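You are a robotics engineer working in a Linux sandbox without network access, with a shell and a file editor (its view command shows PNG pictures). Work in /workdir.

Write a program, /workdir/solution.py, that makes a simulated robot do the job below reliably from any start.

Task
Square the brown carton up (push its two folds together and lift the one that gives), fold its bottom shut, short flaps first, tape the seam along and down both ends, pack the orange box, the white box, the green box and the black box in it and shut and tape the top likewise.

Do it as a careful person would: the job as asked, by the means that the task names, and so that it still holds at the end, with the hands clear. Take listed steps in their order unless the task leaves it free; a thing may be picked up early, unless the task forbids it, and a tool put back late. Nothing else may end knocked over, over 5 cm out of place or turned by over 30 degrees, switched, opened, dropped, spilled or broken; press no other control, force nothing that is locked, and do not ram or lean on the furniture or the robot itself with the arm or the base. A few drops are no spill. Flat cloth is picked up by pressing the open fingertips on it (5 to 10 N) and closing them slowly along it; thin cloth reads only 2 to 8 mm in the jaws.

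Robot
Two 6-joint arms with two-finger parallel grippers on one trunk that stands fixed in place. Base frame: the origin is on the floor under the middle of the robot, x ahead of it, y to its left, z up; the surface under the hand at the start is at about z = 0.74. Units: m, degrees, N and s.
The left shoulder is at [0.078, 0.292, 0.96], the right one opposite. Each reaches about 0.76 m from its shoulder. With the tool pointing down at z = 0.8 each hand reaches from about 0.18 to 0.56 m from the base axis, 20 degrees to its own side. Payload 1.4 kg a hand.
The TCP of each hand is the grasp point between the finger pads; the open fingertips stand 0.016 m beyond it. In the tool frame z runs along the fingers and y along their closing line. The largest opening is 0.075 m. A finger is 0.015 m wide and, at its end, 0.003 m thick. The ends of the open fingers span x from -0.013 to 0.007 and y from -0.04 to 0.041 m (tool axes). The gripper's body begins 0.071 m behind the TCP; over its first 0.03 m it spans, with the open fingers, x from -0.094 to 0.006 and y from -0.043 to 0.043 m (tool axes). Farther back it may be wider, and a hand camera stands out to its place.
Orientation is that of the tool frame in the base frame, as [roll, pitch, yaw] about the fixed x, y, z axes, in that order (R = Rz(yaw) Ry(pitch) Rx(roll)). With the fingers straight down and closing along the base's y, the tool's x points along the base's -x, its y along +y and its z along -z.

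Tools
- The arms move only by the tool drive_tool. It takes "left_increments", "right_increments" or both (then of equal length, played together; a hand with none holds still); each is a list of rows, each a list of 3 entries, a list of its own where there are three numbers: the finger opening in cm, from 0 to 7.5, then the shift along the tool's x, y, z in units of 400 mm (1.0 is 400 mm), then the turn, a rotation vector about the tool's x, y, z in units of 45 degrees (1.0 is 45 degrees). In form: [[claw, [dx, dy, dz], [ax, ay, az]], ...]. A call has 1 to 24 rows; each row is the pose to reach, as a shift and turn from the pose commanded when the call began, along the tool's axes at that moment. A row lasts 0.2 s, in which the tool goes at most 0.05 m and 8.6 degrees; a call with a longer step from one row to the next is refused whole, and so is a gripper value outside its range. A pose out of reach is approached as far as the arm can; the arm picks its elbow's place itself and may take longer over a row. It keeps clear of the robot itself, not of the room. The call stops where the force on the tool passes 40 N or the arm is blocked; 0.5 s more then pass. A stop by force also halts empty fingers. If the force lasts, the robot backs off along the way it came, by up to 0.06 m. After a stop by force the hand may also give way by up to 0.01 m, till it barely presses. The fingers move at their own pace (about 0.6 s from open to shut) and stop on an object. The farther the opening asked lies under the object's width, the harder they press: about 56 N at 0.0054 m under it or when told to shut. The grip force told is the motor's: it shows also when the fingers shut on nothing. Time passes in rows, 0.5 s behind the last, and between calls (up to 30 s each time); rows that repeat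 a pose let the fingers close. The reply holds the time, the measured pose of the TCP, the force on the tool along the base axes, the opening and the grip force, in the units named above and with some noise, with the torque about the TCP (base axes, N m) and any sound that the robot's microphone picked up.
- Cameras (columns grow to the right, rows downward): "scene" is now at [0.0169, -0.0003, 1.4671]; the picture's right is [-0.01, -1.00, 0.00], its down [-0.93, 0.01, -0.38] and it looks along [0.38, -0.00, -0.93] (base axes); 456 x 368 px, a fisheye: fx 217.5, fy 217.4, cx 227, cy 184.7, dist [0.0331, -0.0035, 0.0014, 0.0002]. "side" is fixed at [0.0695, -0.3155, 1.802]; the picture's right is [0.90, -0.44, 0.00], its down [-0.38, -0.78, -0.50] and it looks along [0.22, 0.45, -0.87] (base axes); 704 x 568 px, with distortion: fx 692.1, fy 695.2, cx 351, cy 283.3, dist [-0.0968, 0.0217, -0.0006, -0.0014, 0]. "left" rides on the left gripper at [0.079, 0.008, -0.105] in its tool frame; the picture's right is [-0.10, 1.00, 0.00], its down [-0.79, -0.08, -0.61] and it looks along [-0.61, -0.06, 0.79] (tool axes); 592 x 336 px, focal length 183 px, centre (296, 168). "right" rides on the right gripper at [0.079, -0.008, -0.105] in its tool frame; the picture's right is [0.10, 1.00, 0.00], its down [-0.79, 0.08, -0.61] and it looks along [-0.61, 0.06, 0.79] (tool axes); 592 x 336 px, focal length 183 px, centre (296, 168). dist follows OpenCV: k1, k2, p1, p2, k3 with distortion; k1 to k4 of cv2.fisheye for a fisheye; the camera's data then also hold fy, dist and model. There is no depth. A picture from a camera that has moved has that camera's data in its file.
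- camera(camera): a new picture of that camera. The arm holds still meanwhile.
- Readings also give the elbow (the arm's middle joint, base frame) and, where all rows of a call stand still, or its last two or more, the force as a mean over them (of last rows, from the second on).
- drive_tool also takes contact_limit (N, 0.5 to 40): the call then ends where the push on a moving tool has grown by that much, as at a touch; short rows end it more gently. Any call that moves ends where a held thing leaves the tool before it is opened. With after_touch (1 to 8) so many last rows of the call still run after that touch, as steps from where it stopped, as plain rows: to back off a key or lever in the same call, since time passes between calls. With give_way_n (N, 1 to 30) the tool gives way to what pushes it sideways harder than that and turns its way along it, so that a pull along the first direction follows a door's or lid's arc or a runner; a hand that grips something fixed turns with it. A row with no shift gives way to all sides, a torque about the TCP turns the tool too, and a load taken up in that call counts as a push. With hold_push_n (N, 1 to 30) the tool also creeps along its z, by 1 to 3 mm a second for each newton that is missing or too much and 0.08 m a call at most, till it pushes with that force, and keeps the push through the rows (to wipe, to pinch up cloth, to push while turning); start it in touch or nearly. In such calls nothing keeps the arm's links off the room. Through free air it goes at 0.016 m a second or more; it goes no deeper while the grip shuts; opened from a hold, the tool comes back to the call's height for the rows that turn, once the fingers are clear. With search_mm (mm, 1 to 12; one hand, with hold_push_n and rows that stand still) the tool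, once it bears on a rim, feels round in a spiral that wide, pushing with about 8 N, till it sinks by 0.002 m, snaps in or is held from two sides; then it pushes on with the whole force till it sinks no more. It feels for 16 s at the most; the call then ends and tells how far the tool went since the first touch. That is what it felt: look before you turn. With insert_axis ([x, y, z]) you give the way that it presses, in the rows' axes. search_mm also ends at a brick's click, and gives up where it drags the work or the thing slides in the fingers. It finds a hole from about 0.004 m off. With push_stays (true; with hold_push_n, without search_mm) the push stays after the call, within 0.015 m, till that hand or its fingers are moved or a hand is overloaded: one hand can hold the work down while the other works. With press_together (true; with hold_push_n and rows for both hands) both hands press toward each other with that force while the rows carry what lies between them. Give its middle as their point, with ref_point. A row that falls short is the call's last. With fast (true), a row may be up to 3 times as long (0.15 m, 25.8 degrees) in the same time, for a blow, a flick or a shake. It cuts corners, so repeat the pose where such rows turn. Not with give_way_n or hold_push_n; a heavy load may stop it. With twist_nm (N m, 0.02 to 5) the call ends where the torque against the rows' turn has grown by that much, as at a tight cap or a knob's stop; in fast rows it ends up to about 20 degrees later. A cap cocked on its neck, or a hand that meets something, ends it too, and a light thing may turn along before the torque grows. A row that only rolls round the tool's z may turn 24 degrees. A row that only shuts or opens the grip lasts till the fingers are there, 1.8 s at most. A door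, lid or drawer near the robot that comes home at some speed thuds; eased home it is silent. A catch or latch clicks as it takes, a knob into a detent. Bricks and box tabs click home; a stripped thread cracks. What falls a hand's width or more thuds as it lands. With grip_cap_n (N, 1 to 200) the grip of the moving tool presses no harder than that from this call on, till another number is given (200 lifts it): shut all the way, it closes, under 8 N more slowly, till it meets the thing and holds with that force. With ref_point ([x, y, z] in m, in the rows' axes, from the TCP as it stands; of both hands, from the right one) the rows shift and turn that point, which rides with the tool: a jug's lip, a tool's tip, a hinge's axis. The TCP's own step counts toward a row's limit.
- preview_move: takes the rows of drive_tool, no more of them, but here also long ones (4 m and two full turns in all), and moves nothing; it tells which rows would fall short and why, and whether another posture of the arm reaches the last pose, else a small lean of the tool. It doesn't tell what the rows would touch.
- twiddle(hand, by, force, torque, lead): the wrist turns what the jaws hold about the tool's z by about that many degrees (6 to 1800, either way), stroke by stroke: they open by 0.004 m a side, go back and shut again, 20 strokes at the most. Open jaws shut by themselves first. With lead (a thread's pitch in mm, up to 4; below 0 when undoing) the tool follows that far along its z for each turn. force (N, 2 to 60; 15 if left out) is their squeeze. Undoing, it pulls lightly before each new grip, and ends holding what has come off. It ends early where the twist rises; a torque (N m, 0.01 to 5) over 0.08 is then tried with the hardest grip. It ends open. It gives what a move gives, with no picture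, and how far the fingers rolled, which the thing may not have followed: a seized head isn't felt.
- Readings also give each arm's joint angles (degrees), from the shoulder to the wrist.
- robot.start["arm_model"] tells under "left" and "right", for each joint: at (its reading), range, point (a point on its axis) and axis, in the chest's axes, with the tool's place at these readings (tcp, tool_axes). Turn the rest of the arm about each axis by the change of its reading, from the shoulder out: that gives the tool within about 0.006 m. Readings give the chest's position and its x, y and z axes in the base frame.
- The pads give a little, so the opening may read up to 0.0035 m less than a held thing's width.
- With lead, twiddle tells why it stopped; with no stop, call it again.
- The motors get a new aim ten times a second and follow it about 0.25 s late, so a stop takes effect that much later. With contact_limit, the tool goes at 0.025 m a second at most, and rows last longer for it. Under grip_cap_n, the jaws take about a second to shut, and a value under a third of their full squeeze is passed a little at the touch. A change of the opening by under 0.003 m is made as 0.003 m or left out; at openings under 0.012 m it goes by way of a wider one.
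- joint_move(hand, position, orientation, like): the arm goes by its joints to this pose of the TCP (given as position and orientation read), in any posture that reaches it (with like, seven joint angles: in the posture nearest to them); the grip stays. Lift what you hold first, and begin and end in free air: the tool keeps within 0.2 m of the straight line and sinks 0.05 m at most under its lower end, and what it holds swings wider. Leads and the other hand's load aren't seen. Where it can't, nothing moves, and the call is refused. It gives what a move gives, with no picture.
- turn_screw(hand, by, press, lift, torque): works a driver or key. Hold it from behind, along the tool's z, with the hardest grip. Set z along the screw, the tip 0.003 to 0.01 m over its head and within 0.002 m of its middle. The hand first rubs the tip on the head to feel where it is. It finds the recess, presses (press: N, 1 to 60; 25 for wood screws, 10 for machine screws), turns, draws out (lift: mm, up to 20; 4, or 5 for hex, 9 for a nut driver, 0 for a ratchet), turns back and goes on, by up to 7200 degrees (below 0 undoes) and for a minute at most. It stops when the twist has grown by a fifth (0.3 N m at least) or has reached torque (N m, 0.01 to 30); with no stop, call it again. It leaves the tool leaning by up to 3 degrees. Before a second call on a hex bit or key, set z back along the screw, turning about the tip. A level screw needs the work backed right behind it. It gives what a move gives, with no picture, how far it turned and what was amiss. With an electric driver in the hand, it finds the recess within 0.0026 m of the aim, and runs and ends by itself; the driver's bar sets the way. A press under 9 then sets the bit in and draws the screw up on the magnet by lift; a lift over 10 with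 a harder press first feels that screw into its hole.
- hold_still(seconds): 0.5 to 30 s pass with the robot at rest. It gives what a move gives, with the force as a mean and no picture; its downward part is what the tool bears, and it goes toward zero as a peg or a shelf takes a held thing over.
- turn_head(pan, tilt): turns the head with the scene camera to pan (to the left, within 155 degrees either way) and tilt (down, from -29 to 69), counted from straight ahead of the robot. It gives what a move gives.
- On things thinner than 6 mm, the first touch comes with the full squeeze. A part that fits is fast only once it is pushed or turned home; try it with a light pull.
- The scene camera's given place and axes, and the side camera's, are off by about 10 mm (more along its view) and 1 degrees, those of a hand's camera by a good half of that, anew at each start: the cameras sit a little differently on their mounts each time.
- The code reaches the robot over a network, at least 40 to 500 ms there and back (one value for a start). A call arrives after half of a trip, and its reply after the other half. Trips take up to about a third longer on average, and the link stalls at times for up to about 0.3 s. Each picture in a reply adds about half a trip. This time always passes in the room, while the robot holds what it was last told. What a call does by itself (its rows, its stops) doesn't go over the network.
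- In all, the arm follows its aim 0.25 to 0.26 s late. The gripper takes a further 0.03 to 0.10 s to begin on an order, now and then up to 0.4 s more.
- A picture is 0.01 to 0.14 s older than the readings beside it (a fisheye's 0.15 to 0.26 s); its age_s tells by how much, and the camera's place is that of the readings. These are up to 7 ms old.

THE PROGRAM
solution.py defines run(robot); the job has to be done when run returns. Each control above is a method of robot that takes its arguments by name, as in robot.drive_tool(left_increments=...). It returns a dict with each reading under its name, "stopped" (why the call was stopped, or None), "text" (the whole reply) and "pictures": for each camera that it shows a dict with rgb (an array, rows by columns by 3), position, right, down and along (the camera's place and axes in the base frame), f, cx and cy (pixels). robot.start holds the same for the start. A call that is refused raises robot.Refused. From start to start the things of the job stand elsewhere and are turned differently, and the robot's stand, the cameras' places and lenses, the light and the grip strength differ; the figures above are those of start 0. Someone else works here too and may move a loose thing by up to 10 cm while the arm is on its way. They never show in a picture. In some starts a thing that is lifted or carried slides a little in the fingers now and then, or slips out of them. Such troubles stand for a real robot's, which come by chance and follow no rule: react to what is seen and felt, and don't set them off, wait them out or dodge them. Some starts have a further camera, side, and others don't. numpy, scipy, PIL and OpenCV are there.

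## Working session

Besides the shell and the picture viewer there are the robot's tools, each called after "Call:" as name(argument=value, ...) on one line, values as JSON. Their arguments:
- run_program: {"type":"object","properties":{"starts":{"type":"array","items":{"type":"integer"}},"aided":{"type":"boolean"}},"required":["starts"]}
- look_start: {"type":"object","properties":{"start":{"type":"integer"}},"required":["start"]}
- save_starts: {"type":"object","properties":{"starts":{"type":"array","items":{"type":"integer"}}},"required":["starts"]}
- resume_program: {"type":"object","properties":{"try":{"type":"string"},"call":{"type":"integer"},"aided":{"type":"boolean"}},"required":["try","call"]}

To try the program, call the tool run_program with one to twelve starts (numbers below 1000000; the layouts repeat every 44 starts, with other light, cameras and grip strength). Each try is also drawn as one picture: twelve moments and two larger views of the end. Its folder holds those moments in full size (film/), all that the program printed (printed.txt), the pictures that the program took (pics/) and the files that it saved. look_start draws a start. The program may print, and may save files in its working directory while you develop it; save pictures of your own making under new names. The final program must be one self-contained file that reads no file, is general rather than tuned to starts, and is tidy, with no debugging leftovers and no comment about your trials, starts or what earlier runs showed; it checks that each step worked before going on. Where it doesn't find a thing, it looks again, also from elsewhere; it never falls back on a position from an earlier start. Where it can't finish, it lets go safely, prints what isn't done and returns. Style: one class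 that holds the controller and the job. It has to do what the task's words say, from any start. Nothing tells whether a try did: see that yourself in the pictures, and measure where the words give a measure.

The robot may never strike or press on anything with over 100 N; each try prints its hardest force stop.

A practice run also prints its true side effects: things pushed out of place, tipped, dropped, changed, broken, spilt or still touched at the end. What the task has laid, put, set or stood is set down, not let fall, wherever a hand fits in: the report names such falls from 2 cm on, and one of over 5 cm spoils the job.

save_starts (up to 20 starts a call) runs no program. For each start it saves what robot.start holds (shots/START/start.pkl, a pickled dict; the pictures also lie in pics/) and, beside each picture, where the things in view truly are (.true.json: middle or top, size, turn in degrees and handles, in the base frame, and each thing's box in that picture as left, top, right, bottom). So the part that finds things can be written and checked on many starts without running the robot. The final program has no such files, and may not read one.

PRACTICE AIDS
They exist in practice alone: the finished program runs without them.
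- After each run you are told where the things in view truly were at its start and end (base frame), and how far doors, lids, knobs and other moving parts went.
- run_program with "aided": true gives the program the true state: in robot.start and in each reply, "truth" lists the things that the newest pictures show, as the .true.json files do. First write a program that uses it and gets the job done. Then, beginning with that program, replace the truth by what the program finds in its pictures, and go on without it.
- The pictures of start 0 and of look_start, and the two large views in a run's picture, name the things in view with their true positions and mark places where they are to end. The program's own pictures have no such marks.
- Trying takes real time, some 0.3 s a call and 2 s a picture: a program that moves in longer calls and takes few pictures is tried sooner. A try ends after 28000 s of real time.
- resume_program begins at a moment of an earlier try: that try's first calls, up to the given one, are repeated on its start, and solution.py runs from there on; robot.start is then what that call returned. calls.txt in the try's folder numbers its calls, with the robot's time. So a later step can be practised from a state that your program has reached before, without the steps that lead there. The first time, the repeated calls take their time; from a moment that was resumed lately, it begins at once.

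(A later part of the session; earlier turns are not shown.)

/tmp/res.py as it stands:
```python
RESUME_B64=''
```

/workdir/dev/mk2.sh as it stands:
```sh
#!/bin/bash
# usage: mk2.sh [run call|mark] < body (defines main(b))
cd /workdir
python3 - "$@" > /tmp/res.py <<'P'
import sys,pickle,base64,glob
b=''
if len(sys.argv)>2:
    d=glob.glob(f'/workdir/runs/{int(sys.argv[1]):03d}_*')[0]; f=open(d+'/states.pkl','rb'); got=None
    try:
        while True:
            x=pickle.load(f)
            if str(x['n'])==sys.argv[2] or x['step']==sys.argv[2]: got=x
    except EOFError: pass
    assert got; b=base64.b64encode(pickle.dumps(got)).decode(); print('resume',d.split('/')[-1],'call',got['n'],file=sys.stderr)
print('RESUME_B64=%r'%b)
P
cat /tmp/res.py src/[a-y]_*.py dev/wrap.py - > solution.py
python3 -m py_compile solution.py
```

```bash
cd /workdir; cat src/f_boxes.py
```

```text
    # ---- The boxes. A box's place is its (x, y, yaw, underside). ----

    def find_row(self, view):
        """Places for the boxes side by side, on a bare stretch of the bench to the right of the mat."""
        places = level_grid(0.36, -0.48, TABLE, 80, 0.005)
        bare = is_colour(cv2.blur(sample(view['rgb'], project(view, places)), (3, 3)), 'grey')
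        free = (cv2.blur(bare.astype(np.float32), (79, 25)) > 0.99) & (np.abs(places[..., 0] - 0.36) < 0.07)
        if not free.any():
            raise Failure('there is no room for the boxes')
        x, y, _ = min(places[free], key=lambda place: 3 * abs(place[0] - 0.41) + abs(place[1] + 0.42))
        return [vec(x, y + 0.115 - 0.08 * i, 0, TABLE) for i in range(len(BOXES))]

    def find_box(self, colour, view, guess, reach, turn=90):
        """A box's place in a picture, within some reach of a guess, or None."""
        found, score = fit_box(view, colour, guess, reach, turn)
        if score < (0.62 if colour == 'white' else 0.48):
            return None
        on_flat = self.flat is not None and np.all(np.abs(((found - self.flat) * (1, 1, 0)) @ rot(Z, self.flat[2])) < FLAT / 2)
        return vec(*found[:2], guess[2] + wrap(found[2] - guess[2], 180), TABLE + on_flat * FLAT[2])

    def find_boxes(self, colours):
        """Finds boxes, by preference near where they were last."""
        def find(colour, view):
            places = [(self.boxes[colour], 0.14)] if colour in self.boxes else []
            found = (self.find_box(colour, view, *place) for place in places + [(vec(0.48, -0.03, 0, TABLE), 0.32)])
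            return next((place for place in found if place is not None), None)
        view = self.look('scene')
        for colour in colours:
            place = find(colour, view)
            self.boxes[colour] = self.seek(colour + ' box', functools.partial(find, colour)) if place is None else place

    def take_stock(self):
        """Finds the things on the bench, and chooses where the boxes are to wait and where the carton is to stand."""
        self.find_flat()
        self.find_gun()
        self.find_boxes(BOXES)
        view = self.look('scene')
        tote, score = locate(view, functools.partial(box_solids, size=TOTE), 'blue', (0.5, -0.32, 0), 0.15, 10)
        beyond = max(place[0] for place in self.boxes.values()) + 0.07
        self.fixtures = [((beyond + 0.5, 0, 0, TABLE), np.ones(3))] + [((*tote, TABLE), TOTE)] * int(score > 0.4)
        self.row = self.find_row(view)
        self.spot = vec(0.39, np.clip(self.gun_place[1] - 0.335, -0.05, 0.04), -26)

    def obstacles(self, without=None):
        things = [(place, BOX) for colour, place in self.boxes.items() if colour != without] + self.fixtures
        return things + [((*self.gun_place, TABLE), GUN)] + [((*self.flat, TABLE), FLAT)] * (self.flat is not None)

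    def at_box(self, box, tilt, lean=0, back=0, height=0.014):
        """The pose of a hand that holds a box across, with its fingertips some way back from the box's middle."""
        frame = rot(Z, box[2])
        return tip_at(vec(*box[:2], box[3] + height) - back * frame[:, 0], frame @ rot(Y, -tilt) @ rot(X, lean) @ DOWN)

    def plan_grasp(self, colour, hands):
        """The best (cost, hand, box, tilt, lean, back, height) for picking a box up, or None if no hand can."""
        plans, obstacles = [], self.obstacles(colour)
        for hand, end, lean, tilt, back in itertools.product(hands, (0, 180), (0, -8, 8), range(0, 53, 4), (0, 0.012, 0.024, 0.034)):
            box = self.boxes[colour] + (0, 0, end, 0)
            hold = tilt, lean, back - 0.0002 * tilt, 0.014 + 0.001 * max(tilt - 44, 0)
            pose = self.at_box(box, *hold)
            margin = min(self.margin(hand, (pose[0] + rise * Z, pose[1])) for rise in (0, 0.05))
            if margin > 1 and (gap := clearance(pose, 0.066, obstacles)) > 0.002:
                cost = (tilt / 50 + abs(lean) / 6 + 60 * back + (hand == LEFT) + max(1 - margin / 8, 0) * 3
                        + max(0.008 - gap, 0) * 400)
                plans.append((cost, hand, box, *hold))
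        return min(plans, key=lambda plan: plan[0], default=None)

    def plan_turn(self, colour):
        """The best (cost, hand, poses) for drawing a box's near end round till it points at a hand, or None."""
        x, y, yaw, base = self.boxes[colour]
        plans, obstacles = [], self.obstacles(colour)
        for hand in HANDS:
            heading = bearing(vec(x, y) - arm_base(hand)[:2])
            for askew in wrap(yaw - heading, 180) + vec(0, -180, 180):
                if not 12 < abs(askew) < 115:
                    continue
                frame, side = rot(Z, heading + askew), np.sign(askew)
                pivot = vec(x, y, base + BOX[2] - 0.01) + 0.021 * frame[:, 0]
                for tilt, roll in itertools.product(range(10, 58, 4), (0, 90 * side * SIDE[hand])):
                    axes = facing(hand, 0, tilt, heading, roll)
                    overhang = 0.01 * np.tan(np.radians(tilt + (14 if roll else 0)))

                    def finger(turn, gap):
                        out = BOX[1] / 2 + 0.006 + gap + overhang * abs(np.sin(np.radians(askew - turn)))
                        return (*tip_on(pivot + rot(Z, -turn) @ frame @ (-0.047, -side * out, 0), axes), 0)
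                    poses = [finger(0, 0.006)] + [finger(turn, 0) for turn in np.linspace(0, askew - 5 * side, 8)]
                    margin = min(self.margin(hand, (poses[0][0] + rise * Z, axes)) for rise in (0, 0.04))
                    margin = min(margin, *(self.margin(hand, pose) for pose in poses))
                    if margin > 0 and (gap := min(clearance(pose, 0, obstacles) for pose in poses)) > 0:
                        reach = np.hypot(x - arm_base(hand)[0], y - arm_base(hand)[1])
                        cost = tilt / 30 + abs(askew) / 60 + 20 * reach + max(1 - margin / 8, 0) * 2 + max(0.008 - gap, 0) * 400
                        plans.append((cost, hand, poses))
        return min(plans, key=lambda plan: plan[0], default=None)

    def above(self, hand, pose):
        """A pose high over another, from which the hand can swing clear of what lies on the bench."""
        return self.reaching(hand, lambda axes: (pose[0] + 0.12 * Z - 0.04 * pose[1][:, 2] * (1, 1, 0), axes), pose[1])

    def descend(self, hand, pose, gap):
        """Comes down from above to a pose, with a stop a gap short of it to get the position right."""
        self.move(**{hand: (pose[0] + (gap + 0.025) * Z, pose[1])})
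        self.settle(**{hand: (pose[0] + gap * Z, pose[1])}, tolerance=0.002, tries=2)
        self.move(**{hand: pose[:2]}, step=0.007, hold=1)

    def withdraw(self, hand):
        self.move(**{hand: [self.shifted(hand, 0.05 * Z), self.above(hand, self.aim[hand])]}, step=0.03)

    def turn_box(self, hand, poses):
        self.swing(**{hand: (*self.above(hand, poses[0]), 0)})
        self.descend(hand, poses[0], 0.018)
        self.move(**{hand: poses}, step=0.006, hold=1)
        self.withdraw(hand)

    def holds_box(self, hand):
        return abs(self.opening(hand) - BOX[1] + 0.001) < 0.006

    def pick_box(self, colour, hand, box, *hold):
        """Picks a box up, after a last look at it from close by; tells if the hand holds it."""
        self.swing(**{hand: (*self.above(hand, self.at_box(box, *hold)), 6.6)}, hold=2)
        seen = self.find_box(colour, self.look(hand), box, 0.03, 20)
        if seen is None or np.linalg.norm(seen[:2] - box[:2]) > 0.015 or abs(seen[2] - box[2]) > 18:
            return False
        self.descend(hand, self.at_box(seen, *hold), 0.027)
        self.grip(hand, 0)
        if not self.holds_box(hand):
            self.grip(hand, OPEN)
            self.withdraw(hand)
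            return False
        self.move(**{hand: self.shifted(hand, 0.07 * Z)}, step=0.025)
        return True

    def set_box_down(self, colour, hand, places, tilt, lean, back, height):
        """Carries the held box, low and on the near side of the bench, to the best of some places and sets it down."""
        def merit(place):
            pose = self.at_box(place, tilt, 0, back, height)
            return min(self.margin(hand, pose) / 20, clearance(pose, 0.062, self.obstacles(colour)) / 0.01)
        place = max(places, key=merit)
        position, axes = self.at_box(place, tilt, 0, back, height - 0.001)
        self.swing(**{hand: (vec(position[0], np.clip(position[1], -0.14, 0.14), position[2] + 0.075), axes)})
        self.move(**{hand: (position + 0.075 * Z, axes)})
        self.descend(hand, (position, axes), 0.012)
        self.grip(hand, 6.2, 3)
        self.withdraw(hand)
        self.boxes[colour] = place

    def recover_box(self, colour, hand):
        """Lets go after a carry that was cut short, and notes where the box has to be looked for."""
        if self.holds_box(hand):
            self.lower(hand, 0.2, 6, 0.005)
        self.boxes[colour] = vec(*self.tip(hand)[:2], 0, TABLE)
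        self.grip(hand, OPEN)
        self.withdraw(hand)

    def move_box(self, colour, hand, box, tilt, *hold):
        """Takes a box to the row, or to the top of the flat carton if it needs a better grasp; tells if it is in the row."""
        to_row = hand == RIGHT and tilt < 38
        if to_row:
            places = [slot for slot in self.row if all(np.linalg.norm(slot[:2] - other[:2]) > 0.06
                                                       for name, other in self.boxes.items() if name != colour)]
        else:
            frame, room = rot(Z, self.flat[2])[:2, :2], FLAT[:2] / 2 - 0.055
            relay = self.flat[:2] + frame @ np.clip(((0.38, -0.02) - self.flat[:2]) @ frame, -room, room)
            places = [vec(*relay, yaw, TABLE + FLAT[2]) for yaw in range(-40, 31, 10)]
        try:
            if self.pick_box(colour, hand, box, tilt, *hold):
                self.set_box_down(colour, hand, places or self.row, tilt, *hold)
                return to_row
        except Stopped:
            self.recover_box(colour, hand)
        return False

    def line_boxes_up(self):
        """Clears the boxes off the mat into a row on the right, within reach for packing."""
        waiting = list(BOXES)
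        for _ in range(24):
            self.find_boxes(waiting)
            relayed = [colour for colour in waiting if self.boxes[colour][3] > TABLE or self.boxes[colour][1] < -0.25]
            plans = {colour: plan for colour in relayed if (plan := self.plan_grasp(colour, [RIGHT]))}
            plans = plans or {colour: plan for colour in waiting if (plan := self.plan_grasp(colour, HANDS))}
            if plans:
                colour = min(plans, key=lambda colour: plans[colour][0])
                if self.move_box(colour, *plans[colour][1:]):
                    waiting.remove(colour)
            else:
                turns = [plan for plan in map(self.plan_turn, waiting) if plan]
                if not turns:
                    raise Failure(f'the {waiting[0]} box is out of reach')
                self.turn_box(*min(turns, key=lambda plan: plan[0])[1:])
            self.park(*HANDS)
            if not waiting:
                self.fixtures = self.fixtures[1:]
                return
        raise Failure('the boxes could not be lined up')

    # Where the boxes go in the carton: along it, the height under them, and how far they lean as they are let go.
    BERTHS = ((-0.0625, 0.009, 18), (-0.001, 0.005, 0), (-0.064, 0.044, 20), (-0.001, 0.039, 0))

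    def stow_box(self, carton, berth, hold):
        """Lowers the held box between the open flaps, across the carton, and lets it go where it touches down."""
        centre, frame = carton
        along, base, lean = berth
        place = centre * (1, 1, 0) + frame @ (along, -0.012, TABLE + base)
        position, axes = self.at_box(vec(*place[:2], bearing(frame[:, 1]), place[2]), *hold)
        edge, turn = place + BOX[1] / 2 * frame[:, 0], rot(frame[:, 1], lean)
        position, axes = edge + turn @ (position - edge), turn @ axes
        inward = 0.001 * lean * frame[:, 0]
        over = (position + inward) * (1, 1, 0) + (TABLE + 0.225) * Z
        self.move(right=self.shifted(RIGHT, (over[2] - self.aim[RIGHT][0][2]) * Z))
        self.swing(right=(over, axes))
        self.settle(right=(over, axes), tolerance=0.002, tries=2)
        self.confirm_carton()
        self.move(right=(position + inward + 0.06 * Z, axes), step=0.02)
        self.settle(right=(position + inward / 3 + 0.04 * Z, axes), tolerance=0.002, tries=2)
        self.move(right=(position + 0.014 * Z, axes), step=0.01)
        self.lower(RIGHT, 0.021, 5)
        if not self.holds_box(RIGHT) or self.pose(RIGHT)[0][2] > position[2] + 0.014:
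            raise Failure('a box did not go into its place')
        self.grip(RIGHT, 5.5, 3)
        self.move(right=[self.shifted(RIGHT, -0.04 * axes[:, 2]), (over - 0.03 * Z, axes)], step=0.015)

    def pack_box(self, colour, berth):
        carton, hold = self.place_carton(upright, ALL_UP), (10, 0, 0.015, 0.019)
        self.find_boxes([colour])
        x, y, yaw, base = self.boxes[colour]
        if not self.pick_box(colour, RIGHT, vec(x, y, wrap(yaw, 180), base), *hold):
            raise Failure(f'the {colour} box was missed')
        self.stow_box(carton, berth, hold)
        del self.boxes[colour]
        self.park(RIGHT)
```

```bash
cd /workdir; dev/mk2.sh < /dev/null; wc -l solution.py
```

```text
1665 solution.py
```

Call:
run_program(starts=[26,0,1,2], aided=true)

```text
start 26: the program ran to its end; ended at 1309 s after 706 calls; force stops 2, the hardest at 45 N; side effects: none; picture: runs/065_start26/film.png
truly, at the start (base frame, m): orange box middle [0.62, -0.148, 0.757], turned 109.0 degrees; brown carton inside top [0.333, 0.078, 0.808], turned -89.0 degrees; white box middle [0.574, 0.067, 0.757], turned -93.0 degrees; green box middle [0.615, 0.157, 0.757], turned -96.0 degrees; black box middle [0.54, 0.18, 0.757], turned -93.0 degrees; brown carton back bottom flap middle [0.295, -0.052, 0.75], turned to 0.0 degrees (shut 90.0, open 0.0); brown carton back wall middle [0.374, -0.051, 0.75], turned to 178.0 degrees (shut 90.0, open 0.0); brown carton front bottom flap middle [0.294, 0.078, 0.742], turned to 0.0 degrees (shut 90.0, open 0.0); brown carton left bottom flap middle [0.298, 0.108, 0.748], turned to 0.0 degrees (shut 90.0, open 0.0); red tape gun middle [0.409, 0.329, 0.769], turned 10.0 degrees; brown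 carton back top flap middle [0.453, -0.051, 0.75], turned to 0.0 degrees (shut 90.0, open 0.0); brown carton left wall middle [0.373, 0.109, 0.748], turned to 2.0 degrees (shut 90.0, open 0.0); brown carton left top flap middle [0.447, 0.109, 0.748], turned to 0.0 degrees (shut 90.0, open 0.0); brown carton front top flap middle [0.452, 0.079, 0.742], turned to 0.0 degrees (shut 90.0, open 0.0); white guide roller middle [0.405, 0.485, 0.762], turned -90.0 degrees; roll hub middle [0.29, 0.505, 0.756], turned -90.0 degrees
truly, at the end (base frame, m): brown carton middle [0.365, -0.062, 0.787], turned 153.0 degrees; orange box middle [0.325, 0.011, 0.764], turned 66.0 degrees; white box middle [0.382, -0.013, 0.761], turned -117.0 degrees; green box middle [0.323, 0.018, 0.798], turned 66.0 degrees; black box middle [0.38, -0.012, 0.795], turned -117.0 degrees; roll hub middle [0.29, 0.505, 0.756], turned -90.0 degrees; clamp disc middle [0.3, 0.645, 0.747], turned -90.0 degrees; white guide roller middle [0.405, 0.485, 0.762], turned -90.0 degrees; guard film roll middle [0.29, 0.785, 0.755], turned -90.0 degrees; black guide roller middle [0.47, 0.485, 0.762], turned -90.0 degrees; red tape gun middle [0.413, 0.331, 0.769], turned 12.0 degrees
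truly, parts that move: brown carton back bottom flap turns from 90 (shut) to 0 (open) degrees: 0 at the start, -30.3 to 90.8 on the way, 90.1 at the end; brown carton back wall turns from 90 (shut) to 0 (open) degrees: 178 at the start, 45 to 178 on the way, 92.9 at the end; brown carton front bottom flap turns from 90 (shut) to 0 (open) degrees: 0 at the start, -16.8 to 90.7 on the way, 90.1 at the end; brown carton left bottom flap turns from 90 (shut) to 0 (open) degrees: 0 at the start, 0 to 168 on the way, 96.1 at the end; brown carton back top flap turns from 90 (shut) to 0 (open) degrees: 0 at the start, -2.7 to 90.4 on the way, 90.4 at the end; brown carton left wall turns from 90 (shut) to 0 (open) degrees: 2 at the start, 2 to 135 on the way, 87.1 at the end; brown carton left top flap turns from 90 (shut) to 0 (open) degrees: 0 at the start, 0 to 163.9 on the way, 96.8 at the end; brown carton front top flap turns from 90 (shut) to 0 (open) degrees: 0 at the start, -1.8 to 90.6 on the way, 90.3 at the end

start 0: the program ran to its end; ended at 79 s after 39 calls; force stops 0; side effects: none; picture: runs/065_start0/film.png
truly, at the start (base frame, m): orange box middle [0.312, -0.105, 0.757], turned -161.0 degrees; brown carton inside top [0.213, 0.156, 0.808], turned -80.0 degrees; white box middle [0.494, 0.079, 0.757], turned -22.0 degrees; green box middle [0.468, -0.028, 0.757], turned 59.0 degrees; black box middle [0.493, 0.218, 0.757], turned -96.0 degrees; brown carton left wall middle [0.247, 0.193, 0.748], turned to 2.0 degrees (shut 90.0, open 0.0); brown carton left top flap middle [0.321, 0.206, 0.748], turned to 0.0 degrees (shut 90.0, open 0.0); brown carton front top flap middle [0.33, 0.177, 0.742], turned to 0.0 degrees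 (shut 90.0, open 0.0); brown carton left bottom flap middle [0.173, 0.18, 0.748], turned to 0.0 degrees (shut 90.0, open 0.0); brown carton front bottom flap middle [0.175, 0.149, 0.742], turned to 0.0 degrees (shut 90.0, open 0.0); brown carton back wall middle [0.275, 0.035, 0.75], turned to 178.0 degrees (shut 90.0, open 0.0); blue case middle [0.5, -0.272, 0.761], turned -90.0 degrees; brown carton back top flap middle [0.353, 0.049, 0.75], turned to 0.0 degrees (shut 90.0, open 0.0); brown carton back bottom flap middle [0.197, 0.022, 0.75], turned to 0.0 degrees (shut 90.0, open 0.0); brown carton right wall middle [0.28, 0.006, 0.744], turned to 2.0 degrees (shut 90.0, open 0.0); brown carton right top flap middle [0.354, 0.019, 0.744], turned to -0.0 degrees (shut 90.0, open 0.0)
truly, at the end (base frame, m): orange box middle [0.312, -0.105, 0.757], turned -161.0 degrees; brown carton inside top [0.213, 0.156, 0.808], turned -80.0 degrees; white box middle [0.494, 0.079, 0.757], turned -22.0 degrees; green box middle [0.468, -0.028, 0.757], turned 59.0 degrees; black box middle [0.493, 0.218, 0.757], turned -96.0 degrees; roll hub middle [0.24, 0.555, 0.756], turned -90.0 degrees; white guide roller middle [0.355, 0.535, 0.762], turned -90.0 degrees; clamp disc middle [0.25, 0.695, 0.747], turned -90.0 degrees; black guide roller middle [0.42, 0.535, 0.762], turned -90.0 degrees; red tape gun middle [0.367, 0.376, 0.769], turned 1.0 degrees; guard film roll middle [0.24, 0.835, 0.755], turned -90.0 degrees; brown carton left wall middle [0.247, 0.193, 0.748], turned to 2.0 degrees (shut 90.0, open 0.0); brown carton left bottom flap middle [0.173, 0.18, 0.748], turned to 0.0 degrees (shut 90.0, open 0.0); brown carton left top flap middle [0.321, 0.206, 0.748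], turned to 0.0 degrees (shut 90.0, open 0.0)
truly, parts that move: brown carton left wall turns from 90 (shut) to 0 (open) degrees: 2 at the start, 2 to 2 on the way, 2 at the end; brown carton left top flap turns from 90 (shut) to 0 (open) degrees: 0 at the start, 0 to 0 on the way, 0 at the end; brown carton front top flap turns from 90 (shut) to 0 (open) degrees: 0 at the start, 0 to 0 on the way, 0 at the end; brown carton left bottom flap turns from 90 (shut) to 0 (open) degrees: 0 at the start, 0 to 0 on the way, 0 at the end; brown carton front bottom flap turns from 90 (shut) to 0 (open) degrees: 0 at the start, 0 to 0 on the way, 0 at the end; brown carton back wall turns from 90 (shut) to 0 (open) degrees: 178 at the start, 178 to 178 on the way, 178 at the end; brown carton back top flap turns from 90 (shut) to 0 (open) degrees: 0 at the start, 0 to 0 on the way, 0 at the end; brown carton back bottom flap turns from 90 (shut) to 0 (open) degrees: 0 at the start, 0 to 0 on the way, 0 at the end

start 1: the program ran to its end; ended at 483 s after 262 calls; force stops 2, the hardest at 48 N; side effects: none; picture: runs/065_start1/film.png
truly, at the start (base frame, m): orange box middle [0.474, -0.158, 0.757], turned 171.0 degrees; brown carton inside top [0.294, 0.043, 0.808], turned -108.0 degrees; white box middle [0.522, -0.072, 0.757], turned 25.0 degrees; green box middle [0.589, 0.079, 0.757], turned -113.0 degrees; black box middle [0.509, 0.188, 0.757], turned -154.0 degrees; brown carton left bottom flap middle [0.269, 0.083, 0.748], turned to 0.0 degrees (shut 90.0, open 0.0); brown carton left wall middle [0.341, 0.06, 0.748], turned to 2.0 degrees (shut 90.0, open 0.0); brown carton front bottom flap middle [0.257, 0.055, 0.742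], turned to 0.0 degrees (shut 90.0, open 0.0); brown carton left top flap middle [0.412, 0.037, 0.748], turned to 0.0 degrees (shut 90.0, open 0.0); brown carton front top flap middle [0.407, 0.007, 0.742], turned to 0.0 degrees (shut 90.0, open 0.0); red tape gun middle [0.411, 0.339, 0.769], turned 12.0 degrees; brown carton back bottom flap middle [0.217, -0.069, 0.75], turned to 0.0 degrees (shut 90.0, open 0.0); brown carton back wall middle [0.292, -0.092, 0.75], turned to 178.0 degrees (shut 90.0, open 0.0); brown carton back top flap middle [0.368, -0.116, 0.75], turned to 0.0 degrees (shut 90.0, open 0.0); brown carton right bottom flap middle [0.212, -0.098, 0.744], turned to -0.0 degrees (shut 90.0, open 0.0); brown carton right wall middle [0.283, -0.121, 0.744], turned to 2.0 degrees (shut 90.0, open 0.0)
truly, at the end (base frame, m): brown carton middle [0.365, -0.054, 0.851], turned -24.0 degrees; orange box middle [0.36, -0.301, 0.757], turned -179.0 degrees; brown carton inside top [0.392, 0.007, 0.891], turned -24.0 degrees; white box middle [0.359, -0.379, 0.757], turned 0.0 degrees; green box middle [0.363, -0.461, 0.757], turned -180.0 degrees; black box middle [0.364, -0.539, 0.757], turned -179.0 degrees; roll hub middle [0.29, 0.505, 0.756], turned -90.0 degrees; clamp disc middle [0.3, 0.645, 0.747], turned -90.0 degrees; white guide roller middle [0.405, 0.485, 0.762], turned -90.0 degrees; black guide roller middle [0.47, 0.485, 0.762], turned -90.0 degrees; red tape gun middle [0.411, 0.339, 0.769], turned 12.0 degrees; guard film roll middle [0.29, 0.785, 0.755], turned -90.0 degrees; red end cap middle [0.54, 0.485, 0.747], turned 90.0 degrees
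truly, parts that move: brown carton left bottom flap turns from 90 (shut) to 0 (open) degrees: 0 at the start, 0 to 168.3 on the way, 98.5 at the end; brown carton left wall turns from 90 (shut) to 0 (open) degrees: 2 at the start, 2 to 135.1 on the way, 87 at the end; brown carton front bottom flap turns from 90 (shut) to 0 (open) degrees: 0 at the start, -9.4 to 66.7 on the way, 32.1 at the end; brown carton left top flap turns from 90 (shut) to 0 (open) degrees: 0 at the start, 0 to 4.1 on the way, 1.2 at the end; brown carton front top flap turns from 90 (shut) to 0 (open) degrees: 0 at the start, -5.9 to 10.6 on the way, 2.1 at the end; brown carton back bottom flap turns from 90 (shut) to 0 (open) degrees: 0 at the start, -28.6 to 18.6 on the way, 3.5 at the end; brown carton back wall turns from 90 (shut) to 0 (open) degrees: 178 at the start, 45 to 178 on the way, 93 at the end; brown carton back top flap turns from 90 (shut) to 0 (open) degrees: 0 at the start, -0.7 to 5.4 on the way, 0.9 at the end

start 2: the program ran to its end; ended at 107 s after 57 calls; force stops 0; side effects: none; picture: runs/065_start2/film.png
truly, at the start (base frame, m): orange box middle [0.466, -0.05, 0.757], turned 125.0 degrees; brown carton inside top [0.274, 0.194, 0.808], turned -83.0 degrees; white box middle [0.593, 0.025, 0.757], turned -21.0 degrees; green box middle [0.513, 0.125, 0.757], turned -16.0 degrees; black box middle [0.572, 0.213, 0.757], turned -100.0 degrees; brown carton left wall middle [0.31, 0.229, 0.748], turned to 2.0 degrees (shut 90.0, open 0.0); brown carton left top flap middle [0.384, 0.238, 0.748], turned to 0.0 degrees (shut 90.0, open 0.0); brown carton left bottom flap middle [0.235, 0.22, 0.748], turned to 0.0 degrees (shut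 90.0, open 0.0); brown carton front top flap middle [0.392, 0.209, 0.742], turned to 0.0 degrees (shut 90.0, open 0.0); brown carton front bottom flap middle [0.235, 0.189, 0.742], turned to 0.0 degrees (shut 90.0, open 0.0); brown carton back wall middle [0.329, 0.07, 0.75], turned to 178.0 degrees (shut 90.0, open 0.0); brown carton back top flap middle [0.408, 0.08, 0.75], turned to 0.0 degrees (shut 90.0, open 0.0); brown carton back bottom flap middle [0.251, 0.06, 0.75], turned to 0.0 degrees (shut 90.0, open 0.0); red tape gun middle [0.391, 0.434, 0.769], turned 12.0 degrees; brown carton right wall middle [0.333, 0.04, 0.744], turned to 2.0 degrees (shut 90.0, open 0.0); brown carton right top flap middle [0.408, 0.049, 0.744], turned to -0.0 degrees (shut 90.0, open 0.0)
truly, at the end (base frame, m): orange box middle [0.466, -0.05, 0.757], turned 125.0 degrees; brown carton inside top [0.274, 0.194, 0.808], turned -83.0 degrees; white box middle [0.593, 0.025, 0.757], turned -21.0 degrees; green box middle [0.513, 0.125, 0.757], turned -16.0 degrees; black box middle [0.572, 0.213, 0.757], turned -100.0 degrees; roll hub middle [0.29, 0.605, 0.756], turned -90.0 degrees; white guide roller middle [0.405, 0.585, 0.762], turned -90.0 degrees; red tape gun middle [0.391, 0.434, 0.769], turned 12.0 degrees; clamp disc middle [0.3, 0.745, 0.747], turned -90.0 degrees; black guide roller middle [0.47, 0.585, 0.762], turned -90.0 degrees; brown carton left bottom flap middle [0.235, 0.22, 0.748], turned to 0.0 degrees (shut 90.0, open 0.0); brown carton left wall middle [0.31, 0.229, 0.748], turned to 2.0 degrees (shut 90.0, open 0.0); brown carton front bottom flap middle [0.235, 0.189, 0.742], turned to 0.0 degrees (shut 90.0, open 0.0); brown carton left top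 flap middle [0.384, 0.238, 0.748], turned to 0.0 degrees (shut 90.0, open 0.0)
truly, parts that move: brown carton left wall turns from 90 (shut) to 0 (open) degrees: 2 at the start, 2 to 2 on the way, 2 at the end; brown carton left top flap turns from 90 (shut) to 0 (open) degrees: 0 at the start, 0 to 0 on the way, 0 at the end; brown carton left bottom flap turns from 90 (shut) to 0 (open) degrees: 0 at the start, 0 to 0 on the way, 0 at the end; brown carton front top flap turns from 90 (shut) to 0 (open) degrees: 0 at the start, 0 to 0 on the way, 0 at the end; brown carton front bottom flap turns from 90 (shut) to 0 (open) degrees: 0 at the start, 0 to 0 on the way, 0 at the end; brown carton back wall turns from 90 (shut) to 0 (open) degrees: 178 at the start, 178 to 178 on the way, 178 at the end; brown carton back top flap turns from 90 (shut) to 0 (open) degrees: 0 at the start, 0 to 0 on the way, 0 at the end; brown carton back bottom flap turns from 90 (shut) to 0 (open) degrees: 0 at the start, 0 to 0 on the way, 0 at the end
```

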